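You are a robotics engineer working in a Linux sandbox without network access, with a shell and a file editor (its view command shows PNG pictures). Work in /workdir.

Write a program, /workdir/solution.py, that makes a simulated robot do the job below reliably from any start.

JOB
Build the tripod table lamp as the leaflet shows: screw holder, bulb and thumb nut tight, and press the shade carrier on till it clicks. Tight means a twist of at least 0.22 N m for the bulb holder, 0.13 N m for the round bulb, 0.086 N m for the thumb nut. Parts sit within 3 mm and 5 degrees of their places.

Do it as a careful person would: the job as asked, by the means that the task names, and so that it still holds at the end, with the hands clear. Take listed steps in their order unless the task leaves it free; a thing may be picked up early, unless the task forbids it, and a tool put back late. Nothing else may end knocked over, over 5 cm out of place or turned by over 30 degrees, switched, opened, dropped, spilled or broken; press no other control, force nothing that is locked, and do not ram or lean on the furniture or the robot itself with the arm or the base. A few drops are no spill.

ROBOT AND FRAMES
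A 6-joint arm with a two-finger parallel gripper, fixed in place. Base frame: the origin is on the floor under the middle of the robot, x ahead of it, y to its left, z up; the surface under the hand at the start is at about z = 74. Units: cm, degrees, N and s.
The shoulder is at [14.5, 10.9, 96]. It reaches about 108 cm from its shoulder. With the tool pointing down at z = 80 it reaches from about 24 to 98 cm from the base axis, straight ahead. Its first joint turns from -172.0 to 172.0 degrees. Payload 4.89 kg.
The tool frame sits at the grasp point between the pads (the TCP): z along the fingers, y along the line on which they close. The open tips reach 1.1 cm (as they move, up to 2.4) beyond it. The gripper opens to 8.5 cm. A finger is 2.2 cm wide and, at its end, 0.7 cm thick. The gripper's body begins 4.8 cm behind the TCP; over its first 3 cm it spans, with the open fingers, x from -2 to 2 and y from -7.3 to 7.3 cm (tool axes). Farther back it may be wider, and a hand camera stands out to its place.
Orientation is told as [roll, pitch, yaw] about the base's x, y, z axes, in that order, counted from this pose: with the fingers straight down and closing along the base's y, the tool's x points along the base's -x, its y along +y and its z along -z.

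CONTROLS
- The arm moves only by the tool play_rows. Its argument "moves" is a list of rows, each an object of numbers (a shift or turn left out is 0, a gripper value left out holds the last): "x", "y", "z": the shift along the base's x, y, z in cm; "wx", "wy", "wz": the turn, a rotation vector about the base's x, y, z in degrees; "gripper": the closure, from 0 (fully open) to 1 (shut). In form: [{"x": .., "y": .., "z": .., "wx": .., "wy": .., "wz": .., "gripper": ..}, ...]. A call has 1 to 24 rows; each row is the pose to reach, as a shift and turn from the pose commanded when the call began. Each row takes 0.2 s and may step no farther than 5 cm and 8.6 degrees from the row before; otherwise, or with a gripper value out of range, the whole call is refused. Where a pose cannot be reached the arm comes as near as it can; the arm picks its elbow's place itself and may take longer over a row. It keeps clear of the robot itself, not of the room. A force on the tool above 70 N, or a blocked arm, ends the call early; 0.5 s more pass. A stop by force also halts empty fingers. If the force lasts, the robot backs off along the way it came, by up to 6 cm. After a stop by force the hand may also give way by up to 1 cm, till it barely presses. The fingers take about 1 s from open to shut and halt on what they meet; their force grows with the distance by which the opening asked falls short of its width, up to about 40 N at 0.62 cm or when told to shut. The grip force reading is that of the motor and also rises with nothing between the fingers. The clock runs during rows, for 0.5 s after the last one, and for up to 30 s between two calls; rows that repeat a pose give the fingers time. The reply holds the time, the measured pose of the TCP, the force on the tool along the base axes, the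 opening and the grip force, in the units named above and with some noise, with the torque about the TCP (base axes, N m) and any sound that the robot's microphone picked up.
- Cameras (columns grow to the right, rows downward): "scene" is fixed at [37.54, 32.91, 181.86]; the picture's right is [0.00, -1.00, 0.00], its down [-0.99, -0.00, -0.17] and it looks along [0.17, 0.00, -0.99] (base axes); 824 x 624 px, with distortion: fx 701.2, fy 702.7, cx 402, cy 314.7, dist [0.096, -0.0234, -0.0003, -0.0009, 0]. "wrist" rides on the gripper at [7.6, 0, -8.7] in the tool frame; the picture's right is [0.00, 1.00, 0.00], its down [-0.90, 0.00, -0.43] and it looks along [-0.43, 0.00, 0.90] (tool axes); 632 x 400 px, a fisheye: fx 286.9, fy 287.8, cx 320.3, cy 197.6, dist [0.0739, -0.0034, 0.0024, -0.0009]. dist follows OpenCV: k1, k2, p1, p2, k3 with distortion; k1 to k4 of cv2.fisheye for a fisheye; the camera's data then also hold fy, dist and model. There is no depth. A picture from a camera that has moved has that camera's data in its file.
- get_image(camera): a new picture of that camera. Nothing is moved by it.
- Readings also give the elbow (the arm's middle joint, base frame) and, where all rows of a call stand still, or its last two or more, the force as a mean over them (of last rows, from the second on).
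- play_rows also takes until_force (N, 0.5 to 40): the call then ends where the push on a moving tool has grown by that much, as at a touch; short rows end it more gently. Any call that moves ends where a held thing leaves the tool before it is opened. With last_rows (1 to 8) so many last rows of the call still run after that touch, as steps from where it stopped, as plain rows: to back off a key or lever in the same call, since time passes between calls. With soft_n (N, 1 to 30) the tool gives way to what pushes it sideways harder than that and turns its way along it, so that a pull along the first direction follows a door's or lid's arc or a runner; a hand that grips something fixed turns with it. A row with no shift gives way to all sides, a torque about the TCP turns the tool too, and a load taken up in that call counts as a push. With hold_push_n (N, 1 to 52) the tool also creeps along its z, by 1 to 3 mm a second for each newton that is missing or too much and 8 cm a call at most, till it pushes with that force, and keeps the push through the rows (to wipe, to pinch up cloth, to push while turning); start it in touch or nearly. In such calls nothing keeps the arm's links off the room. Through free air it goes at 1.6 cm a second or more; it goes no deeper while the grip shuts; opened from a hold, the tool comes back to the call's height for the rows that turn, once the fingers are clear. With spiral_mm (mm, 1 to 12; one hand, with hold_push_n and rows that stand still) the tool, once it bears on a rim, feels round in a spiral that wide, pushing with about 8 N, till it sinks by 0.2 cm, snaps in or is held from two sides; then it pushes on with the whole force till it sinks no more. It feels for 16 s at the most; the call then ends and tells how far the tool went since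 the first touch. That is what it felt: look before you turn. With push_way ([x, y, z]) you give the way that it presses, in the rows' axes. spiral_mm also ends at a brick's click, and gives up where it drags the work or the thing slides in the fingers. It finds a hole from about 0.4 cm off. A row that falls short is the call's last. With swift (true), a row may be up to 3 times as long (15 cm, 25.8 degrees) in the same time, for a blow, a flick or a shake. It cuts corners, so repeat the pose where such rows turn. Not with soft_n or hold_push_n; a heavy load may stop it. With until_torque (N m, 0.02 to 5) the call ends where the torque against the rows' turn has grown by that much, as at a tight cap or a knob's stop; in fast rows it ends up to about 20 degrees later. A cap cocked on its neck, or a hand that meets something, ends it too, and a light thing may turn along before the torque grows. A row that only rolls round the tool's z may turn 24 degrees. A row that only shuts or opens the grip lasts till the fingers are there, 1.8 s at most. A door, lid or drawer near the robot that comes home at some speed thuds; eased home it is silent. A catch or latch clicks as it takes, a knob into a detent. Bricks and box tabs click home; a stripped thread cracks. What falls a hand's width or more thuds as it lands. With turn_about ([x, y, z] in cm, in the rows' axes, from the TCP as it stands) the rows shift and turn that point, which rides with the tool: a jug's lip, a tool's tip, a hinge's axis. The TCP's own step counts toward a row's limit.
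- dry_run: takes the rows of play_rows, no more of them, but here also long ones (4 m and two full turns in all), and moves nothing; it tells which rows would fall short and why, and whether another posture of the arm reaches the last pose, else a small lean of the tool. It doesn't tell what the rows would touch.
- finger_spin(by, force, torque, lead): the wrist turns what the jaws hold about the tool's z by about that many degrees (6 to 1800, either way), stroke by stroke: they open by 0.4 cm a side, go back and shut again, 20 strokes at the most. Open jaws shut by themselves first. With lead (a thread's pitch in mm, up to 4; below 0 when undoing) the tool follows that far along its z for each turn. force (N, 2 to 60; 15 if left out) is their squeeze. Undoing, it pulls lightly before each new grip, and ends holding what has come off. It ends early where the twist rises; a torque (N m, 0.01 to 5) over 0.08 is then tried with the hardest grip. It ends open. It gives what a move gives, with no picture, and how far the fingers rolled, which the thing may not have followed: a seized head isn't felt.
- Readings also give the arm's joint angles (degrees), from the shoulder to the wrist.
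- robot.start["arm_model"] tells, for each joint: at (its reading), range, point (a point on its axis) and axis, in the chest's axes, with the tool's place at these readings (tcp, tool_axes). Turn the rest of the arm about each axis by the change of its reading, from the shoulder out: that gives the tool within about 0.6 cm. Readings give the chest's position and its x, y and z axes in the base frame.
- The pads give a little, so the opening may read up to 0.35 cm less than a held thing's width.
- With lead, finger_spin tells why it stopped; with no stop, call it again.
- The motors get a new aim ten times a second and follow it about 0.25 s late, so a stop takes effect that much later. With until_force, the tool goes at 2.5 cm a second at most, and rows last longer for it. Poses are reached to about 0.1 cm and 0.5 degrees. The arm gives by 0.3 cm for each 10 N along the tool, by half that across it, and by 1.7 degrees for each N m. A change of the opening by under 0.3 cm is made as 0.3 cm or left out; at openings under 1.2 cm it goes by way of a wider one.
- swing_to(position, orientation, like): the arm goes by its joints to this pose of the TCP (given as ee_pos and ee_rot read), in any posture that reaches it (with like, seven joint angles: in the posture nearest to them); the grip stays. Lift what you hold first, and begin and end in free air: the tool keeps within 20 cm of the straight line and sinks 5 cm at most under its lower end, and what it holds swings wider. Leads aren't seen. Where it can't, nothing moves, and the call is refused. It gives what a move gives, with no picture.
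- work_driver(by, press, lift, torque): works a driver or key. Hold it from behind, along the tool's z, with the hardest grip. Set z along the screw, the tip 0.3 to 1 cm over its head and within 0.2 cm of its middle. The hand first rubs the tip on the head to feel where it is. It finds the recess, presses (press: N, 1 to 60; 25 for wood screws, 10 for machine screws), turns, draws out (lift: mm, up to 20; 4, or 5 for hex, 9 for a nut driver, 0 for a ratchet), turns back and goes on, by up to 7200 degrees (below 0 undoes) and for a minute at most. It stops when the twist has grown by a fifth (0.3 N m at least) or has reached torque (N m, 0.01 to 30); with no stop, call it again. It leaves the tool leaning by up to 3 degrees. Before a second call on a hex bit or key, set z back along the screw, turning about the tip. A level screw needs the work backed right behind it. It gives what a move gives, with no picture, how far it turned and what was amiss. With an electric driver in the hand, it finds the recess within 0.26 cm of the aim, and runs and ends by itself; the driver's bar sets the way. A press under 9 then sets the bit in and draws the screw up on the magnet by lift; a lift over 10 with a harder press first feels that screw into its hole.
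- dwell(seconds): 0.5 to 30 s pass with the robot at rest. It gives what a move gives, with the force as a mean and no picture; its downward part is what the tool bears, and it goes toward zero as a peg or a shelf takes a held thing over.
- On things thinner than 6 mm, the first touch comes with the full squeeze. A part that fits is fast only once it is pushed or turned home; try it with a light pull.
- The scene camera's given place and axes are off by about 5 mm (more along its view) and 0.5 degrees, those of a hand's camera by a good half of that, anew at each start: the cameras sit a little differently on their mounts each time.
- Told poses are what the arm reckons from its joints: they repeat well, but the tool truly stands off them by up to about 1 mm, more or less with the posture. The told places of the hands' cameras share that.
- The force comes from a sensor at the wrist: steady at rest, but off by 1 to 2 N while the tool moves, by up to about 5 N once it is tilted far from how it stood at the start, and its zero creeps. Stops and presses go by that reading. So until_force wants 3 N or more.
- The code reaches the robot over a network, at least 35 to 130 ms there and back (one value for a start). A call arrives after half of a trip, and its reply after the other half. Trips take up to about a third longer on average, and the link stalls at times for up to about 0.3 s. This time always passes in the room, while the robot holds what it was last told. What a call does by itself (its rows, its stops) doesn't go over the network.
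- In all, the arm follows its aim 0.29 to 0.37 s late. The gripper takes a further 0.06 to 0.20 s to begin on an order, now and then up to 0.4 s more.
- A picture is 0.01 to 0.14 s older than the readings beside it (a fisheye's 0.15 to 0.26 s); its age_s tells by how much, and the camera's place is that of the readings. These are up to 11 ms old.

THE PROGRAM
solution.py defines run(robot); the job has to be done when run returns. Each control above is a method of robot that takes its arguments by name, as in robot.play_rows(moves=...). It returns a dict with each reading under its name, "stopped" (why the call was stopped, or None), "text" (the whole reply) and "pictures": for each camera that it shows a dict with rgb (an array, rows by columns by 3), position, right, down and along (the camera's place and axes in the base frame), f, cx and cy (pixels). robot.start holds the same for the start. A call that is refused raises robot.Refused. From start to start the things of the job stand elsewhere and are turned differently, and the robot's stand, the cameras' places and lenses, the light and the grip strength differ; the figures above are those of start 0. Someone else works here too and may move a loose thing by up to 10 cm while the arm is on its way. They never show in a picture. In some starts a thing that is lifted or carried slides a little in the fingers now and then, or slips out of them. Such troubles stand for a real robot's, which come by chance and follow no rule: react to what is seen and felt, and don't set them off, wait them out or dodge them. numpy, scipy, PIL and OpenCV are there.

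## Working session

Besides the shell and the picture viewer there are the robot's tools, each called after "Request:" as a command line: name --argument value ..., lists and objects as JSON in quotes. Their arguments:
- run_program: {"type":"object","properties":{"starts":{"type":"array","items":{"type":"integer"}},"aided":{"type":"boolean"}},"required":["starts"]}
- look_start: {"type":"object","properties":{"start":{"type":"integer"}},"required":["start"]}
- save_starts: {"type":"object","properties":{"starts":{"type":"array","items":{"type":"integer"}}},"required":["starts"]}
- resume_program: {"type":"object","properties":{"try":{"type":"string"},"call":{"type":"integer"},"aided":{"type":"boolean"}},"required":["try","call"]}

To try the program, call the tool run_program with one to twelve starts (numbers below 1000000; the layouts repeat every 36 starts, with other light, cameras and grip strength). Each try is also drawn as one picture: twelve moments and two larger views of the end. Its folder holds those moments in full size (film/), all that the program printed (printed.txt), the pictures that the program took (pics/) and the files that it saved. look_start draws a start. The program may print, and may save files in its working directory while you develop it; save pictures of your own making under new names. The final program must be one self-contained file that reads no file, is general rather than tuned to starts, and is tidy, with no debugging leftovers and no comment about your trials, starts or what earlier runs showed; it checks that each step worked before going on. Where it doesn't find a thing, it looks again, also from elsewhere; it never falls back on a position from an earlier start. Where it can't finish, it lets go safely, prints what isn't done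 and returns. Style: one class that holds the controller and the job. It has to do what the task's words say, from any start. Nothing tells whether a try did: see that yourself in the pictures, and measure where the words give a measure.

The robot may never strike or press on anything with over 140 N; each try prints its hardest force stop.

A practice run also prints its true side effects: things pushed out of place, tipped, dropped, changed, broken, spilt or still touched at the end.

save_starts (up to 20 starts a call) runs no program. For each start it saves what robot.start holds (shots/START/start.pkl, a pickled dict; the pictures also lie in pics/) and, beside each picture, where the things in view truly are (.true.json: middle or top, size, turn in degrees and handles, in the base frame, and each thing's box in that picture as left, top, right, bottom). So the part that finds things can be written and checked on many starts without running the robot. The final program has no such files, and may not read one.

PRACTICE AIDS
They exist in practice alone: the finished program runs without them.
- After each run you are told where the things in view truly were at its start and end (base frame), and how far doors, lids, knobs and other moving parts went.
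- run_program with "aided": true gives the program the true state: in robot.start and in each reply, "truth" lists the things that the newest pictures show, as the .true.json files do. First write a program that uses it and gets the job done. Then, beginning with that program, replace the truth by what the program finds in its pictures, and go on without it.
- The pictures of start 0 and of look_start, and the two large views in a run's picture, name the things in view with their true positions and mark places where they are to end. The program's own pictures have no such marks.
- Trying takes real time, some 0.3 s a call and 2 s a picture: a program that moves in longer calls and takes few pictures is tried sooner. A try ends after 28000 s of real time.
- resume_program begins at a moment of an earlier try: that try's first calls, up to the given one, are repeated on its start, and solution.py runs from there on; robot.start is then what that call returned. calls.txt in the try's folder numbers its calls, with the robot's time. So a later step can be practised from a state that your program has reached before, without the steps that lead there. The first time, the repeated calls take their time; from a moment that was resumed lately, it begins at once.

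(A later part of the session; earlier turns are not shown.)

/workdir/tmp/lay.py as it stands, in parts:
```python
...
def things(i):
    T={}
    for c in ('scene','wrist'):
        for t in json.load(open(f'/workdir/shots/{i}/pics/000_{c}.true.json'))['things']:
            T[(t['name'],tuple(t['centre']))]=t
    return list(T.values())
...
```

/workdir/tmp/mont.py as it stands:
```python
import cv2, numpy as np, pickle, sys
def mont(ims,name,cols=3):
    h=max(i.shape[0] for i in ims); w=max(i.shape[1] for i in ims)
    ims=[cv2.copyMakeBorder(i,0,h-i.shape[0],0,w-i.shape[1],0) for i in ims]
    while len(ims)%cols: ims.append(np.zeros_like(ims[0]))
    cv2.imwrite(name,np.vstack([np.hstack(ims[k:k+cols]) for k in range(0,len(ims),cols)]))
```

View /workdir/tmp/m.png

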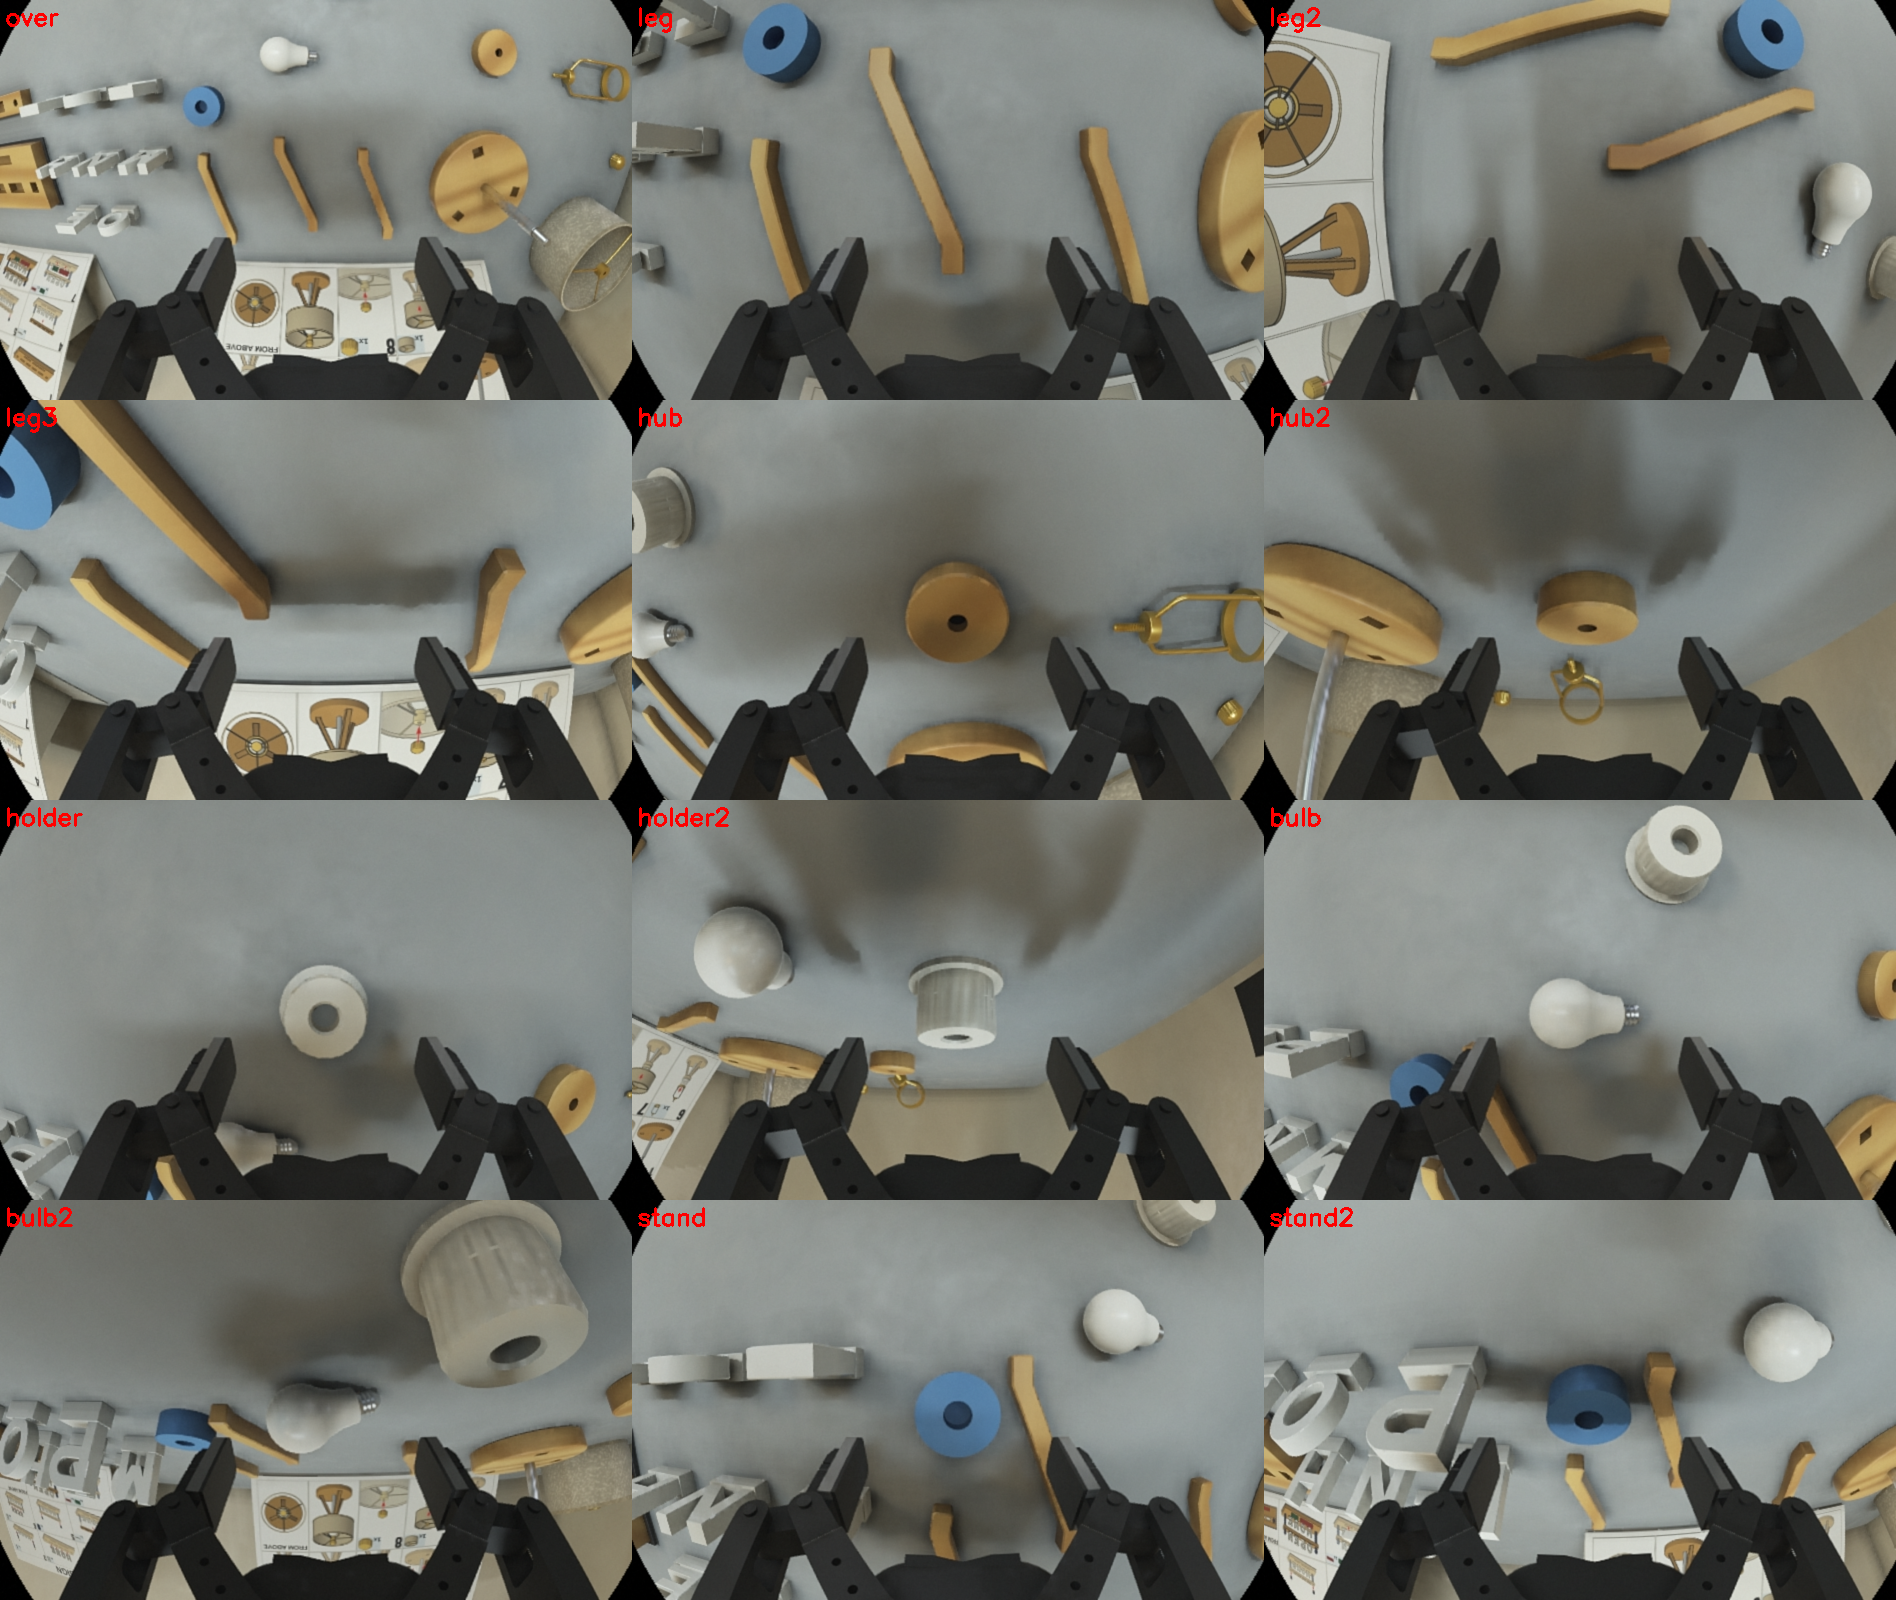

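View /workdir/tmp/m2.png

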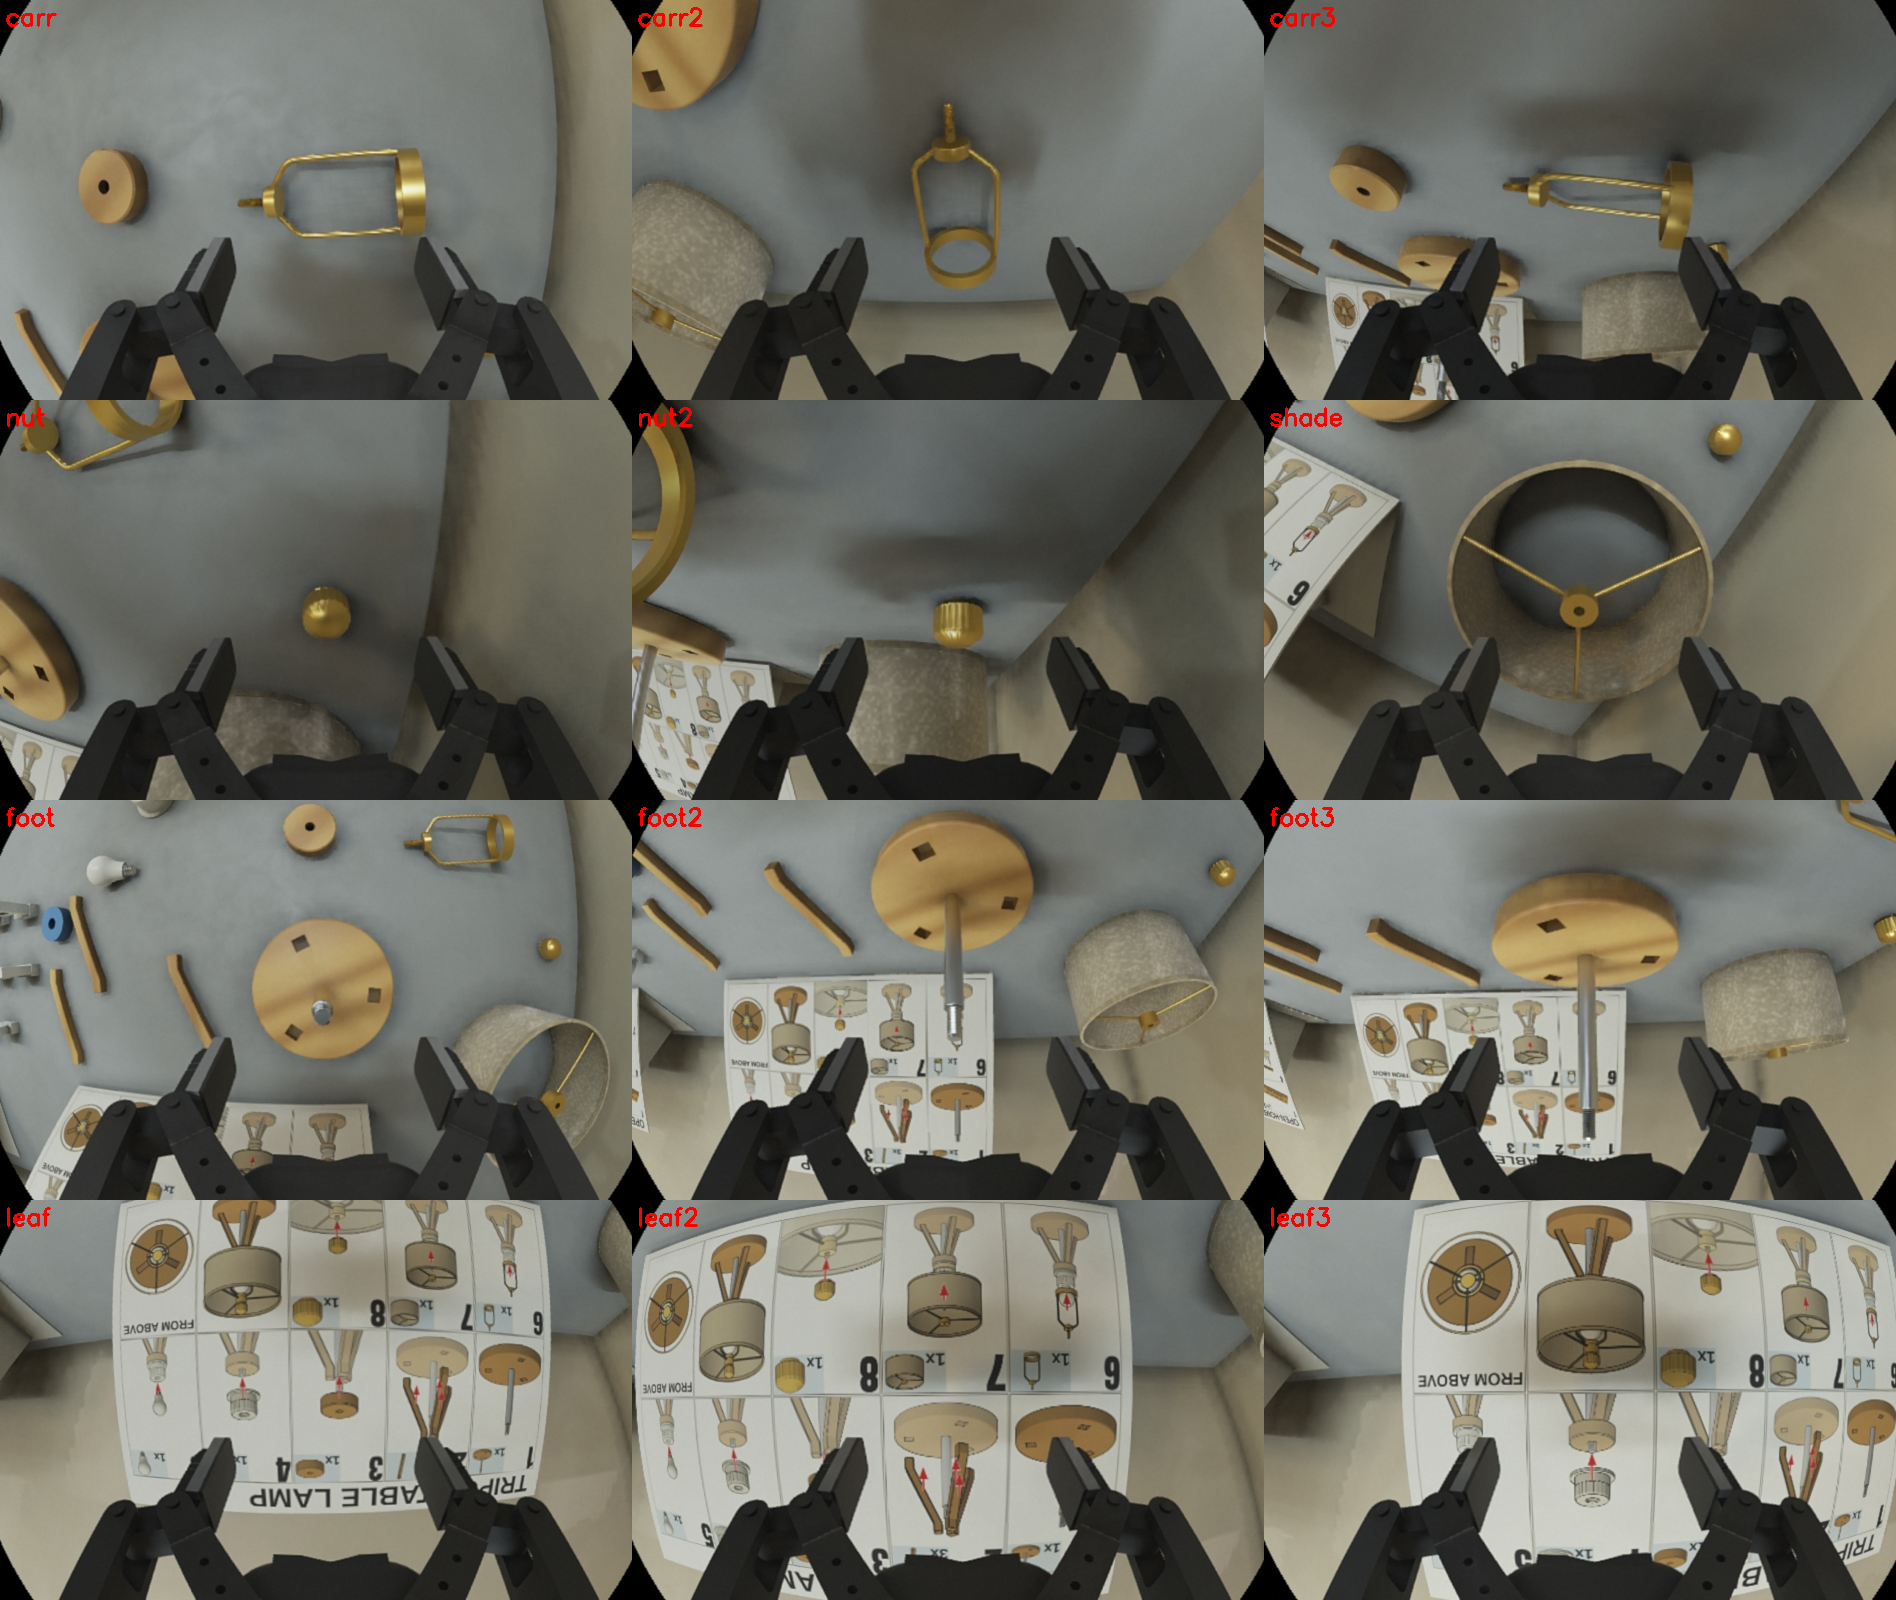

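```bash
cd /workdir
cat > tmp/a.py <<'E'
from mont import *
from lay import things
S={p['name']:p for p in pickle.load(open('runs/004_start0/shots.pkl','rb'))}
def crop(n,u,v,r,flip=False):
    im=S[n]['rgb'][max(0,v-r):v+r,max(0,u-r):u+r,::-1]
    im=cv2.resize(im,None,fx=210/r,fy=210/r,interpolation=cv2.INTER_CUBIC)
    return im[::-1,::-1].copy() if flip else im
mont([crop('leg',250,70,35),crop('leg',318,255,35),crop('foot2',290,52,25),crop('foot3',325,320,40,1),crop('holder2',324,200,55,1),crop('bulb',322,212,65),crop('carr',290,200,60),crop('carr',400,195,55),crop('carr2',328,250,45),crop('shade',315,210,35),crop('nut2',326,222,35,1),crop('leaf3',205,80,62,1)],'tmp/m.png',4)
for i in range(36):
    print(i,[(t['name'],t['centre'],t['tilt'],t['foot_top_z']) for t in things(i) if (t['name'] in('round bulb','shade carrier') and not 70<t['tilt']<105)] , [t['centre'][:2] for t in things(i) if t['name']=='lamp foot'],[ (round(t['foot_top_z'][1]-t['foot_top_z'][0],1)) for t in things(i) if t['name']=='shade carrier'])
E
python3 tmp/a.py
```

```text
0 [] [[66.3, 32.4]] [8.9]
1 [] [[40.2, 73.2]] [9.0]
2 [] [[61.4, 37.3]] [8.2]
3 [] [[40.9, 62.3]] [8.1]
4 [] [[69.7, 18.1]] [8.4]
5 [] [[40.8, 64.5]] [8.1]
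6 [] [[8.7, 59.2]] [8.0]
7 [] [[71.6, 39.1]] [9.1]
8 [] [[35.0, 68.0]] [9.1]
9 [] [[37.0, 72.8]] [8.9]
10 [] [[17.7, 70.2]] [8.0]
11 [] [[42.0, 75.7]] [8.2]
12 [] [[47.9, 68.3]] [7.9]
13 [] [[18.5, 58.7]] [9.5]
14 [] [[36.3, 73.7]] [8.9]
15 [('shade carrier', [55.7, 38.0, 80.0], 0, [74.0, 86.0])] [[48.3, 20.9]] [12.0]
16 [] [[24.1, 73.8]] [9.5]
17 [] [[28.0, 70.9]] [9.0]
18 [] [[33.8, 69.2]] [9.1]
19 [] [[67.8, 14.9]] [9.7]
20 [] [[35.6, 60.1]] [9.7]
21 [] [[65.3, 22.0]] [9.3]
22 [] [[26.3, 70.5]] [8.1]
23 [] [[46.5, 68.4]] [8.3]
24 [] [[49.1, 76.5]] [9.4]
25 [] [[16.8, 63.4]] [7.7]
26 [] [[62.0, 23.5]] [9.0]
27 [] [[29.1, 72.1]] [8.2]
28 [] [[37.8, 56.9]] [5.6]
29 [] [[30.5, 69.2]] [8.3]
30 [] [[40.0, 51.5]] [9.0]
31 [] [[34.4, 65.7]] [9.0]
32 [] [[67.0, 32.6]] [8.0]
33 [] [[32.1, 78.1]] [7.7]
34 [('round bulb', [45.0, 33.9, 77.8], 0, [74.4, 81.2])] [[31.4, 67.8]] [8.2]
35 [] [[35.1, 57.1]] [8.1]
```

View /workdir/tmp/m.png

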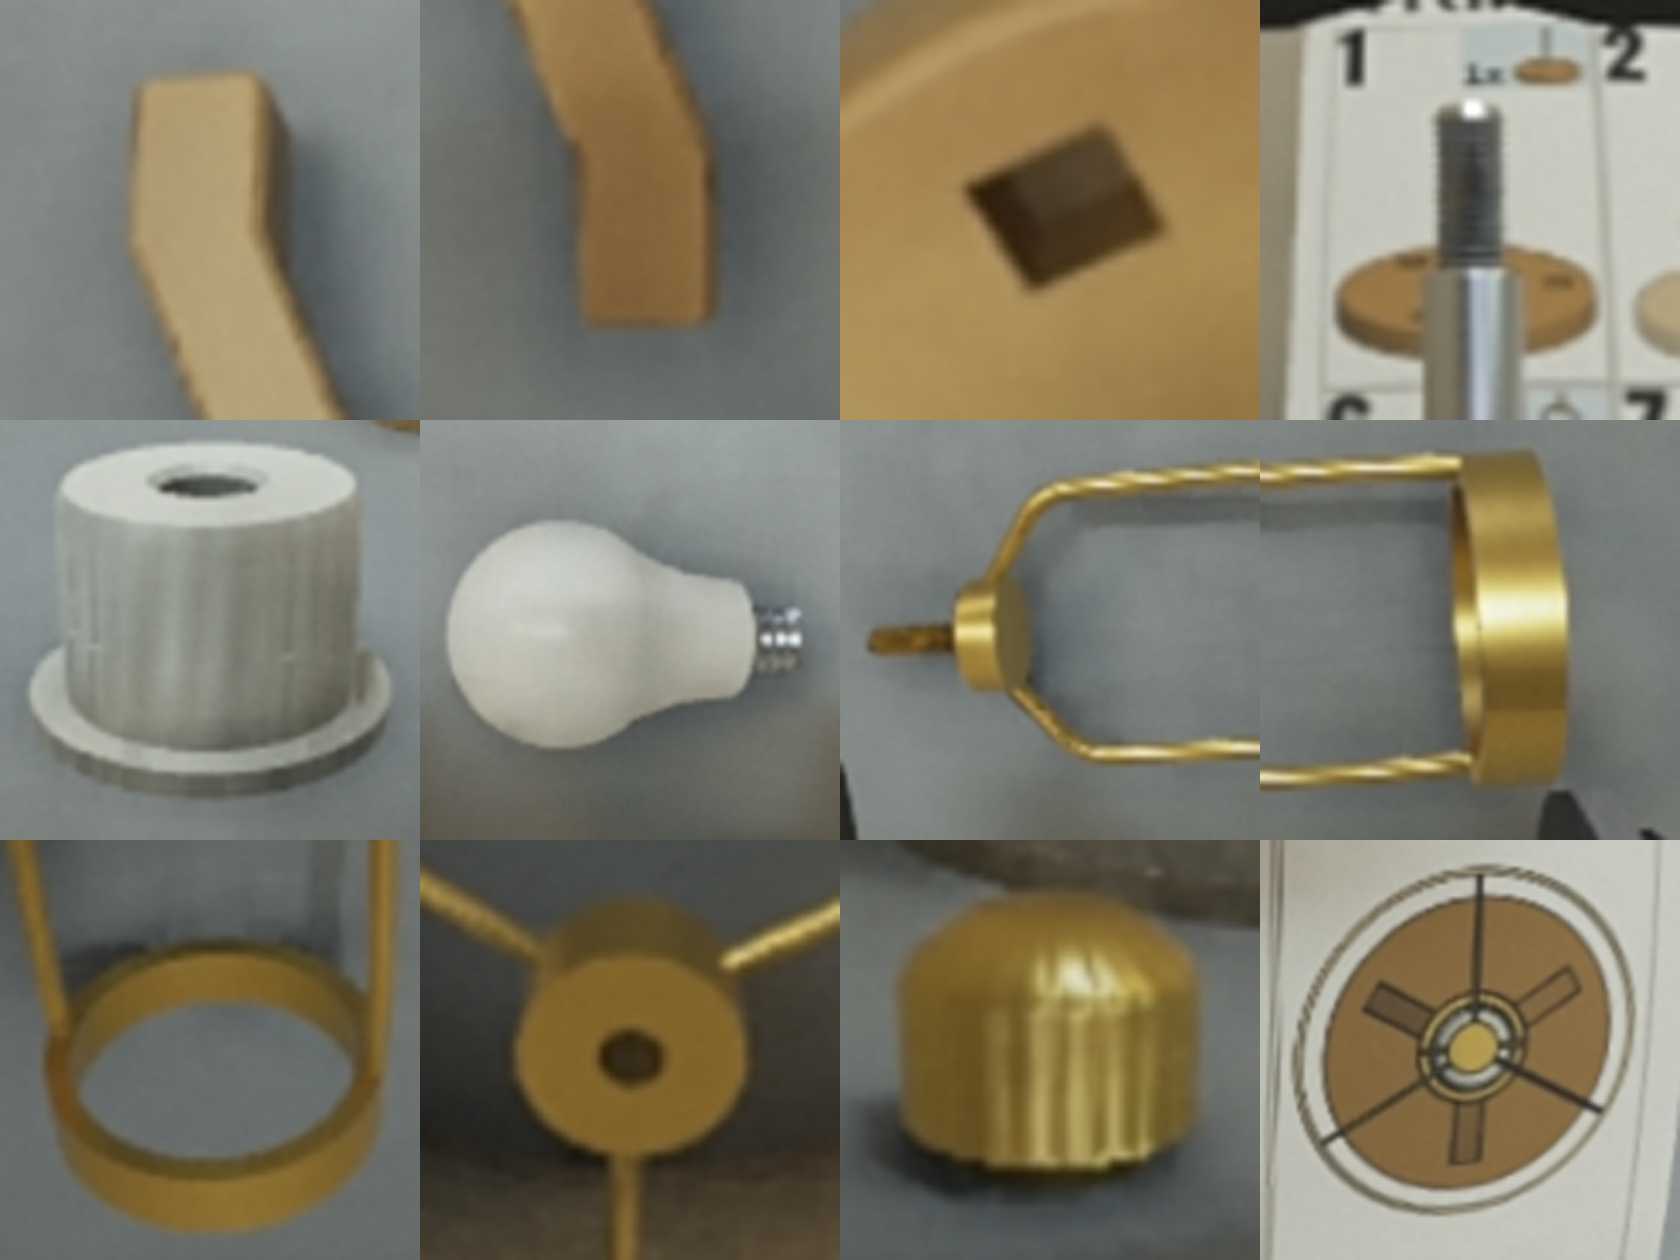

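```bash
mkdir -p /workdir/src; cd /workdir; cat > src/a_base.py <<'E'
import itertools

import cv2
import numpy as np
from scipy import ndimage
from scipy.spatial.transform import Rotation

X, Y, Z = np.eye(3)
TOOL_DOWN = np.diag([-1.0, 1.0, -1.0])


# ---------------------------------------------------------------- geometry

def unit(v):
    v = np.asarray(v, float)
    return v / np.maximum(np.linalg.norm(v, axis=-1, keepdims=True), 1e-12)


def turn(axis, degrees):
    """Rotation matrix about an axis."""
    return cv2.Rodrigues(unit(axis) * np.radians(degrees))[0]


def frame(rot=np.eye(3), pos=(0, 0, 0)):
    """4 x 4 pose from a rotation matrix and a position."""
    pose = np.eye(4)
    pose[:3, :3], pose[:3, 3] = rot, pos
    return pose


def inverse(pose):
    return frame(pose[:3, :3].T, -pose[:3, :3].T @ pose[:3, 3])


def apply(pose, points):
    return np.asarray(points, float) @ pose[:3, :3].T + pose[:3, 3]


def shifted(pose, by):
    return frame(pose[:3, :3], pose[:3, 3] + by)


def twist(six):
    """Pose from a shift in cm and a rotation vector in degrees."""
    return frame(cv2.Rodrigues(np.radians(np.asarray(six[3:], float)))[0], six[:3])


def difference(start, end):
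    """Shift and rotation vector, along the base axes, that lead from one pose to another."""
    rot = Rotation.from_matrix(end[:3, :3] @ start[:3, :3].T)
    return np.r_[end[:3, 3] - start[:3, 3], rot.as_rotvec(degrees=True)]


def moved(pose, six):
    return frame(twist(six)[:3, :3] @ pose[:3, :3], pose[:3, 3] + six[:3])


def heading(degrees):
    return np.array([np.cos(np.radians(degrees)), np.sin(np.radians(degrees)), 0.0])


def bearing(v):
    return np.degrees(np.arctan2(v[1], v[0]))


def angle(a, b):
    return np.degrees(np.arccos(np.clip(unit(a) @ unit(b), -1, 1)))


def wrap(degrees, period=360.0):
    return (degrees + period / 2) % period - period / 2


def spaced(a, b, step):
    """Evenly spaced points on a segment, its ends left out."""
    a, b = np.asarray(a, float), np.asarray(b, float)
    n = max(1, int(round(np.linalg.norm(b - a) / step)))
    return a + np.outer((np.arange(n) + 0.5) / n, b - a)


E
cat > tmp/vis0.py <<'E'
import sys; sys.path.insert(0,'/workdir/src')
from a_base import *
import pickle, json
def make_view(p):
    v=dict(told=frame(np.array([p['right'],p['down'],p['along']]).T,p['position']),f=np.array([p['f'],p['fy']]),c=np.array([p['cx'],p['cy']]),dist=np.array(p['dist']),fisheye=p['model']=='fisheye',rgb=p['rgb'],name=p.get('name'))
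    u,_,w=np.linalg.svd(v['told'][:3,:3]); v['told'][:3,:3]=u@w
    v['pose']=v['told']
    im=p['rgb'].astype(np.float32)
    s=im.sum(2)+30
    v['feat']=np.dstack([im.mean(2)/100,(im[...,0]-im[...,2])/s*4]).astype(np.float32)
    dark=(cv2.blur(im,(3,3)).max(2)<62).astype(np.uint8)
    n,lab=cv2.connectedComponents(dark)
    ids=set(lab[-1])|{lab[0,0],lab[0,-1]}; ids.discard(0)
    m=np.isin(lab,list(ids)).astype(np.uint8)
    v['mask']=cv2.dilate(cv2.morphologyEx(m,cv2.MORPH_CLOSE,np.ones((9,9))),np.ones((13,13)))==0
    return v
def project(v,P,pose=None):
    q=apply(inverse(v['pose'] if pose is None else pose),P)
    r=np.maximum(np.hypot(q[...,0],q[...,1]),1e-9); t=np.arctan2(r,q[...,2]); k=v['dist']; t2=t*t
    td=t*(1+t2*(k[0]+t2*(k[1]+t2*(k[2]+t2*k[3]))))
    return q[...,:2]*(td/r)[...,None]*v['f']+v['c']
# pieces: ('lathe',profile,creases) ('prism',poly,half) ('wire',a,b,r) ('loop',pts)
def contour(shape,eye,step=0.2):
    P=[];T=[]
    for pc in shape:
        if pc[0]=='lathe':
            prof=np.array(pc[1],float); rho=np.hypot(eye[0],eye[1]); ph=np.arctan2(eye[1],eye[0])
            for a,b in zip(prof[:-1],prof[1:]):
                d=unit(b-a); nr,nz=d[1],-d[0]
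                if nr<0.05: continue
                s=spaced(a,b,step); c=(s[:,0]-nz*(eye[2]-s[:,1])/nr)/rho
                ok=abs(c)<0.97; s=s[ok]; c=c[ok]
                for sg in(1,-1):
                    f=ph+sg*np.arccos(c); e=np.c_[np.cos(f),np.sin(f),0*f]
                    p=e*s[:,:1]+Z*s[:,1:]; P.append(p); T.append(np.cross(e*nr+Z*nz,p-eye))
            for r,z in pc[2]:
                n=max(16,int(6.28*r/step/1.5)); f=np.arange(n)*2*np.pi/n
                P.append(np.c_[r*np.cos(f),r*np.sin(f),z+0*f]); T.append(np.c_[-np.sin(f),np.cos(f),0*f])
        elif pc[0]=='prism':
            poly=np.array(pc[1],float);h=pc[2]
            for i in range(len(poly)):
                a,b=poly[i],poly[(i+1)%len(poly)]; d=unit(b-a); n=np.array([d[1],0,-d[0]])
                A=np.array([a[0],0,a[1]]);B=np.array([b[0],0,b[1]]); D=unit(B-A)
                side=(eye-A)@n>0
                for sg in(1,-1):
                    if (sg*eye[1]>h)!=side:
                        p=spaced(A+D*.15,B-D*.15,step)+Y*h*sg; P.append(p); T.append(p*0+D)
        elif pc[0]=='wire':
            a,b=np.array(pc[1],float),np.array(pc[2],float); p=spaced(a,b,step*2); m=unit(np.cross(b-a,p-eye))
            for sg in(1,-1): P.append(p+sg*m*pc[3]); T.append(p*0+b-a)
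        elif pc[0]=='loop':
            L=np.array(pc[1],float)
            for a,b in zip(L,np.roll(L,-1,0)):
                d=unit(b-a); p=spaced(a+d*.2,b-d*.2,step*.7); P.append(p); T.append(p*0+d)
    return np.vstack(P),unit(np.vstack(T))
def inside(shape,Q):
    hit=np.zeros(Q.shape[:-1],bool)
    for pc in shape:
        if pc[0]=='lathe':
            prof=np.array(pc[1],float); r=np.hypot(Q[...,0],Q[...,1]); z=Q[...,2]
            hit|=(r<np.interp(z,prof[:,1],prof[:,0])-0.04)&(z>prof[0,1]+.02)&(z<prof[-1,1]-.02)&(r>(pc[3]+0.04 if len(pc)>3 else -1))
    return hit
def visible(shape,P,eye):
    s=np.r_[np.arange(.1,2,.1),np.arange(2,14,.3)]
    return ~inside(shape,P[:,None]+unit(eye-P)[:,None]*s[:,None]).any(1)
def measure(v,uv,nrm,R,w):
    s=np.arange(-R-1.5,R+1.51,.5)
    tn=nrm[:,::-1]*[1,-1]; prof=0
    for o in(-1,0,1):
        g=(uv[:,None]+nrm[:,None]*s[:,None]+o*tn[:,None]).astype(np.float32)
        prof=prof+cv2.remap(v['feat'],g[...,0],g[...,1],cv2.INTER_CUBIC)/3
    d=np.linalg.norm(ndimage.gaussian_filter1d(prof,1.2,axis=1,order=1)*w,axis=2)*2
    pk=(d[:,1:-1]>=d[:,2:])&(d[:,1:-1]>=d[:,:-2])
    sc=d[:,1:-1]*pk*np.exp(-.5*(s[1:-1]/R)**2*2); i=sc.argmax(1)+1; k=np.arange(len(i))
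    a,b,c=d[k,i-1],d[k,i],d[k,i+1]
    return s[i]+.5*np.clip(.5*(a-c)/np.minimum(a-2*b+c,-1e-9),-1,1), b*(sc.max(1)>0)
def bundle(params,free,scene,views,ranges,prior={}):
    """scene(params)-> list of (shape,pose,viewnames,w)"""
    def cams(p,v): return v['told']@twist([p['c%d'%i] for i in range(6)])
    def lens(p,v):
        u=dict(v); u['f']=v['f']*(1+p.get('df',0)/100); u['dist']=v['dist']+[p.get('dk',0)/100,0,0,0]; u['c']=v['c']+[p.get('dcx',0),p.get('dcy',0)]; return u
    def pts(p):
        out=[]
        for shape,pose,names,w in scene(p):
            for n in names:
                v=views[n]; cp=cams(p,v); eye=apply(inverse(pose),cp[:3,3]); P,T=contour(shape,eye)
                out.append((v,lens(p,v),cp,shape,pose,eye,P,T,w))
        return out
    for R in ranges:
        obs=[]
        for v,l,cp,shape,pose,eye,P,T,w in pts(params):
            uv=project(l,apply(pose,P),cp); t=unit(project(l,apply(pose,P+T*.01),cp)-uv); n=t[:,::-1]*[1,-1]
            ok=visible(shape,P,eye)&(uv>4).all(1)&(uv<[627,395]).all(1)
            ii=np.clip(uv,0,[631,399]).astype(int); ok&=v['mask'][ii[:,1],ii[:,0]]
            off,st=measure(v,uv,n,R,w); ok&=st>0.02
            obs.append((ok,uv,n,off,np.minimum(st/.08,1),v))
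        def res(p):
            r=[]
            for (v,l,cp,shape,pose,eye,P,T,w),(ok,uv,n,off,st,_) in zip(pts(p),obs):
                r.append((((project(l,apply(pose,P),cp)-uv)*n).sum(1)-off)[ok] if len(P)==len(ok) else -off[ok])
            return np.concatenate(r)
        r0=res(params); st=np.concatenate([o[4][o[0]] for o in obs])
        J=np.array([(res({**params,k:params[k]+1e-4})-r0)/1e-4 for k in free]).T
        dx=np.zeros(len(free))
        for it in range(8):
            r=r0+J@dx; w=st/(1+(r/max(.35,R/6))**2)
            H=J.T@(J*w[:,None])+np.eye(len(free))*2; dx=-np.linalg.solve(H,J.T@(w*r0))
        for k,d in zip(free,dx): params[k]+=d
    sd=np.sqrt(np.diag(np.linalg.inv(H)))
    print('n',len(r),'med',np.median(abs(r)).round(3)); print(' '.join(f'{k}={params[k]:.3f}({s:.2f})' for k,s in zip(free,sd)))
    return obs
def overlay(obs,name,cols=5,size=330):
    from mont import mont
    ims=[]
    for ok,uv,n,off,st,v in obs:
        if ok.sum()<3: continue
        lo,hi=uv[ok].min(0),uv[ok].max(0); c=(lo+hi)/2; r=max(hi-lo)/2+8; k=size/2/r
        im=cv2.warpAffine(v['rgb'][:,:,::-1],np.array([[k,0,size/2-k*c[0]],[0,k,size/2-k*c[1]]]),(size,size),flags=cv2.INTER_CUBIC)
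        for p,o in zip((uv[ok]-c)*k+size/2,off[ok]): cv2.circle(im,(int(p[0]*16),int(p[1]*16)),14,(0,255,0) if abs(o)<.7 else (0,0,255),-1,cv2.LINE_AA,4)
        cv2.putText(im,v['name'],(3,15),0,.5,(255,0,0),1); ims.append(im)
    mont(ims,name,cols)
E
cat > tmp/cal1.py <<'E'
from vis0 import *
V={p['name']:make_view(p) for p in pickle.load(open('runs/004_start0/shots.pkl','rb'))}
p={f'c{i}':0. for i in range(6)}
p.update(fx=66.3,fy=32.4,fa=-66.,fh=2.,fr=7.5,sr=5.3,sw=.8,sv=.8,hx=48.6,hy=31.4,hr=2.85,hh=2.,hi=.55,sx=56.,sy=-4.5,str=2.4,sth=2.,sti=.75,tz=74.,
 l1x=68.3,l1y=17.3,l1a=-88.,l2x=59.2,l2y=1.3,l2a=-90.,l3x=69.1,l3y=-4.3,l3a=-98.,lh=6.6,lo=1.9,lw=.75,lt=.75,k1=4.8,k2=4.8,k3=4.8,k4=4.8,df=0.,dk=0.,dcx=0.,dcy=0.)
def leg(p,s=1):
    h,o,w=p['lh'],p['lo'],p['lw']
    return [('prism',[(o-w,-h),(o+w,-h),(o+w,-p['k1']),(-o+w,p['k2']),(-o+w,h),(-o-w,h),(-o-w,p['k3']),(o-w,-p['k4'])],p['lt'])]
def legpose(p,n): return frame(turn(Z,p[n+'a'])@turn(X,-90),[p[n+'x'],p[n+'y'],p['tz']+p['lt']])
def scene(p):
    h,r=p['fh'],p['fr']
    foot=[('lathe',[(r,0),(r,h)],[(r,0),(r,h)]),('lathe',[(.65,h),(.65,14)],[])]
    sock=[('loop',[turn(Z,a)@np.array([p['sr']+i*p['sw'],j*p['sv'],h]) for i,j in((1,1),(-1,1),(-1,-1),(1,-1))]) for a in(0,120,240)]
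    fp=frame(turn(Z,p['fa']),[p['fx'],p['fy'],p['tz']])
    ring=lambda r,h,i:[('lathe',[(r,0),(r,h)],[(r,0),(r,h),(i,h)])]
    return [(foot[:1],fp,['over','foot','foot2','foot3'],[.2,1]),(sock,fp,['over','foot','foot2','foot3'],[1,0]),
     (ring(p['hr'],p['hh'],p['hi']),frame(pos=[p['hx'],p['hy'],p['tz']]),['over','hub','hub2','carr','carr3','foot'],[.5,1]),
     (ring(p['str'],p['sth'],p['sti']),frame(pos=[p['sx'],p['sy'],p['tz']]),['over','leg','leg2','stand','stand2'],[.5,1]),
     (leg(p),legpose(p,'l1'),['over','leg','leg3','foot','foot2'],[.2,1]),(leg(p),legpose(p,'l2'),['leg','leg2','stand','foot'],[.2,1]),(leg(p),legpose(p,'l3'),['over','leg','leg2','foot'],[.2,1])]
if __name__=='__main__':
    C=[f'c{i}' for i in range(6)]
    bundle(p,C,scene,V,[10,8,6,5,4])
    obs=bundle(p,[k for k in p if k not in('df','dk','dcx','dcy','tz')],scene,V,[5,4,3,3,2,2])
    pickle.dump(p,open('tmp/p1.pkl','wb'))
    overlay(obs[1:3]+obs[5:7]+obs[9:11]+obs[17:19]+obs[24:26],'tmp/m.png')
    bundle(p,list(p),scene,V,[2,2,2])
E
time python3 tmp/cal1.py
```

```text
n 3866 med 0.927
c0=-0.340(0.01) c1=0.152(0.01) c2=-0.890(0.01) c3=0.022(0.02) c4=0.166(0.02) c5=0.075(0.02)
n 3762 med 0.27
c0=-0.253(0.01) c1=0.157(0.01) c2=-0.649(0.01) c3=0.151(0.03) c4=0.218(0.02) c5=0.175(0.02) fx=66.248(0.01) fy=32.487(0.01) fa=-66.686(0.32) fh=2.195(0.02) fr=7.431(0.01) sr=5.531(0.10) sw=0.799(0.10) sv=0.347(0.04) hx=48.609(0.01) hy=31.551(0.01) hr=2.829(0.01) hh=1.759(0.01) hi=0.420(0.02) sx=55.982(0.01) sy=-4.349(0.01) str=2.402(0.00) sth=1.837(0.01) sti=0.788(0.01) l1x=68.340(0.02) l1y=17.467(0.01) l1a=-88.151(0.38) l2x=59.189(0.02) l2y=1.402(0.01) l2a=-89.698(0.38) l3x=69.026(0.02) l3y=-4.205(0.01) l3a=-97.567(0.38) lh=6.612(0.02) lo=1.963(0.04) lw=0.661(0.01) lt=0.601(0.01) k1=4.870(0.04)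 k2=4.919(0.04) k3=4.901(0.05) k4=4.911(0.04)
n 3748 med 0.237
c0=-0.278(0.01) c1=0.162(0.01) c2=-0.803(0.02) c3=0.057(0.08) c4=-0.078(0.09) c5=0.062(0.02) fx=66.252(0.01) fy=32.479(0.01) fa=-66.537(0.33) fh=2.084(0.02) fr=7.455(0.01) sr=5.542(0.09) sw=0.767(0.09) sv=0.327(0.04) hx=48.625(0.01) hy=31.514(0.01) hr=2.856(0.01) hh=1.688(0.01) hi=0.425(0.02) sx=55.994(0.01) sy=-4.362(0.01) str=2.403(0.00) sth=1.793(0.02) sti=0.792(0.01) tz=74.134(0.01) l1x=68.322(0.02) l1y=17.467(0.01) l1a=-88.124(0.38) l2x=59.207(0.02) l2y=1.405(0.01) l2a=-89.678(0.38) l3x=69.055(0.02) l3y=-4.186(0.01) l3a=-97.559(0.38) lh=6.612(0.02) lo=1.971(0.04) lw=0.669(0.01) lt=0.584(0.01) k1=4.854(0.04) k2=4.922(0.04) k3=4.901(0.05) k4=4.906(0.04) df=0.337(0.10) dk=-0.282(0.11) dcx=-1.798(0.49) dcy=0.112(0.40)
real	0m6.220s
user	0m7.062s
sys	0m0.171s
```

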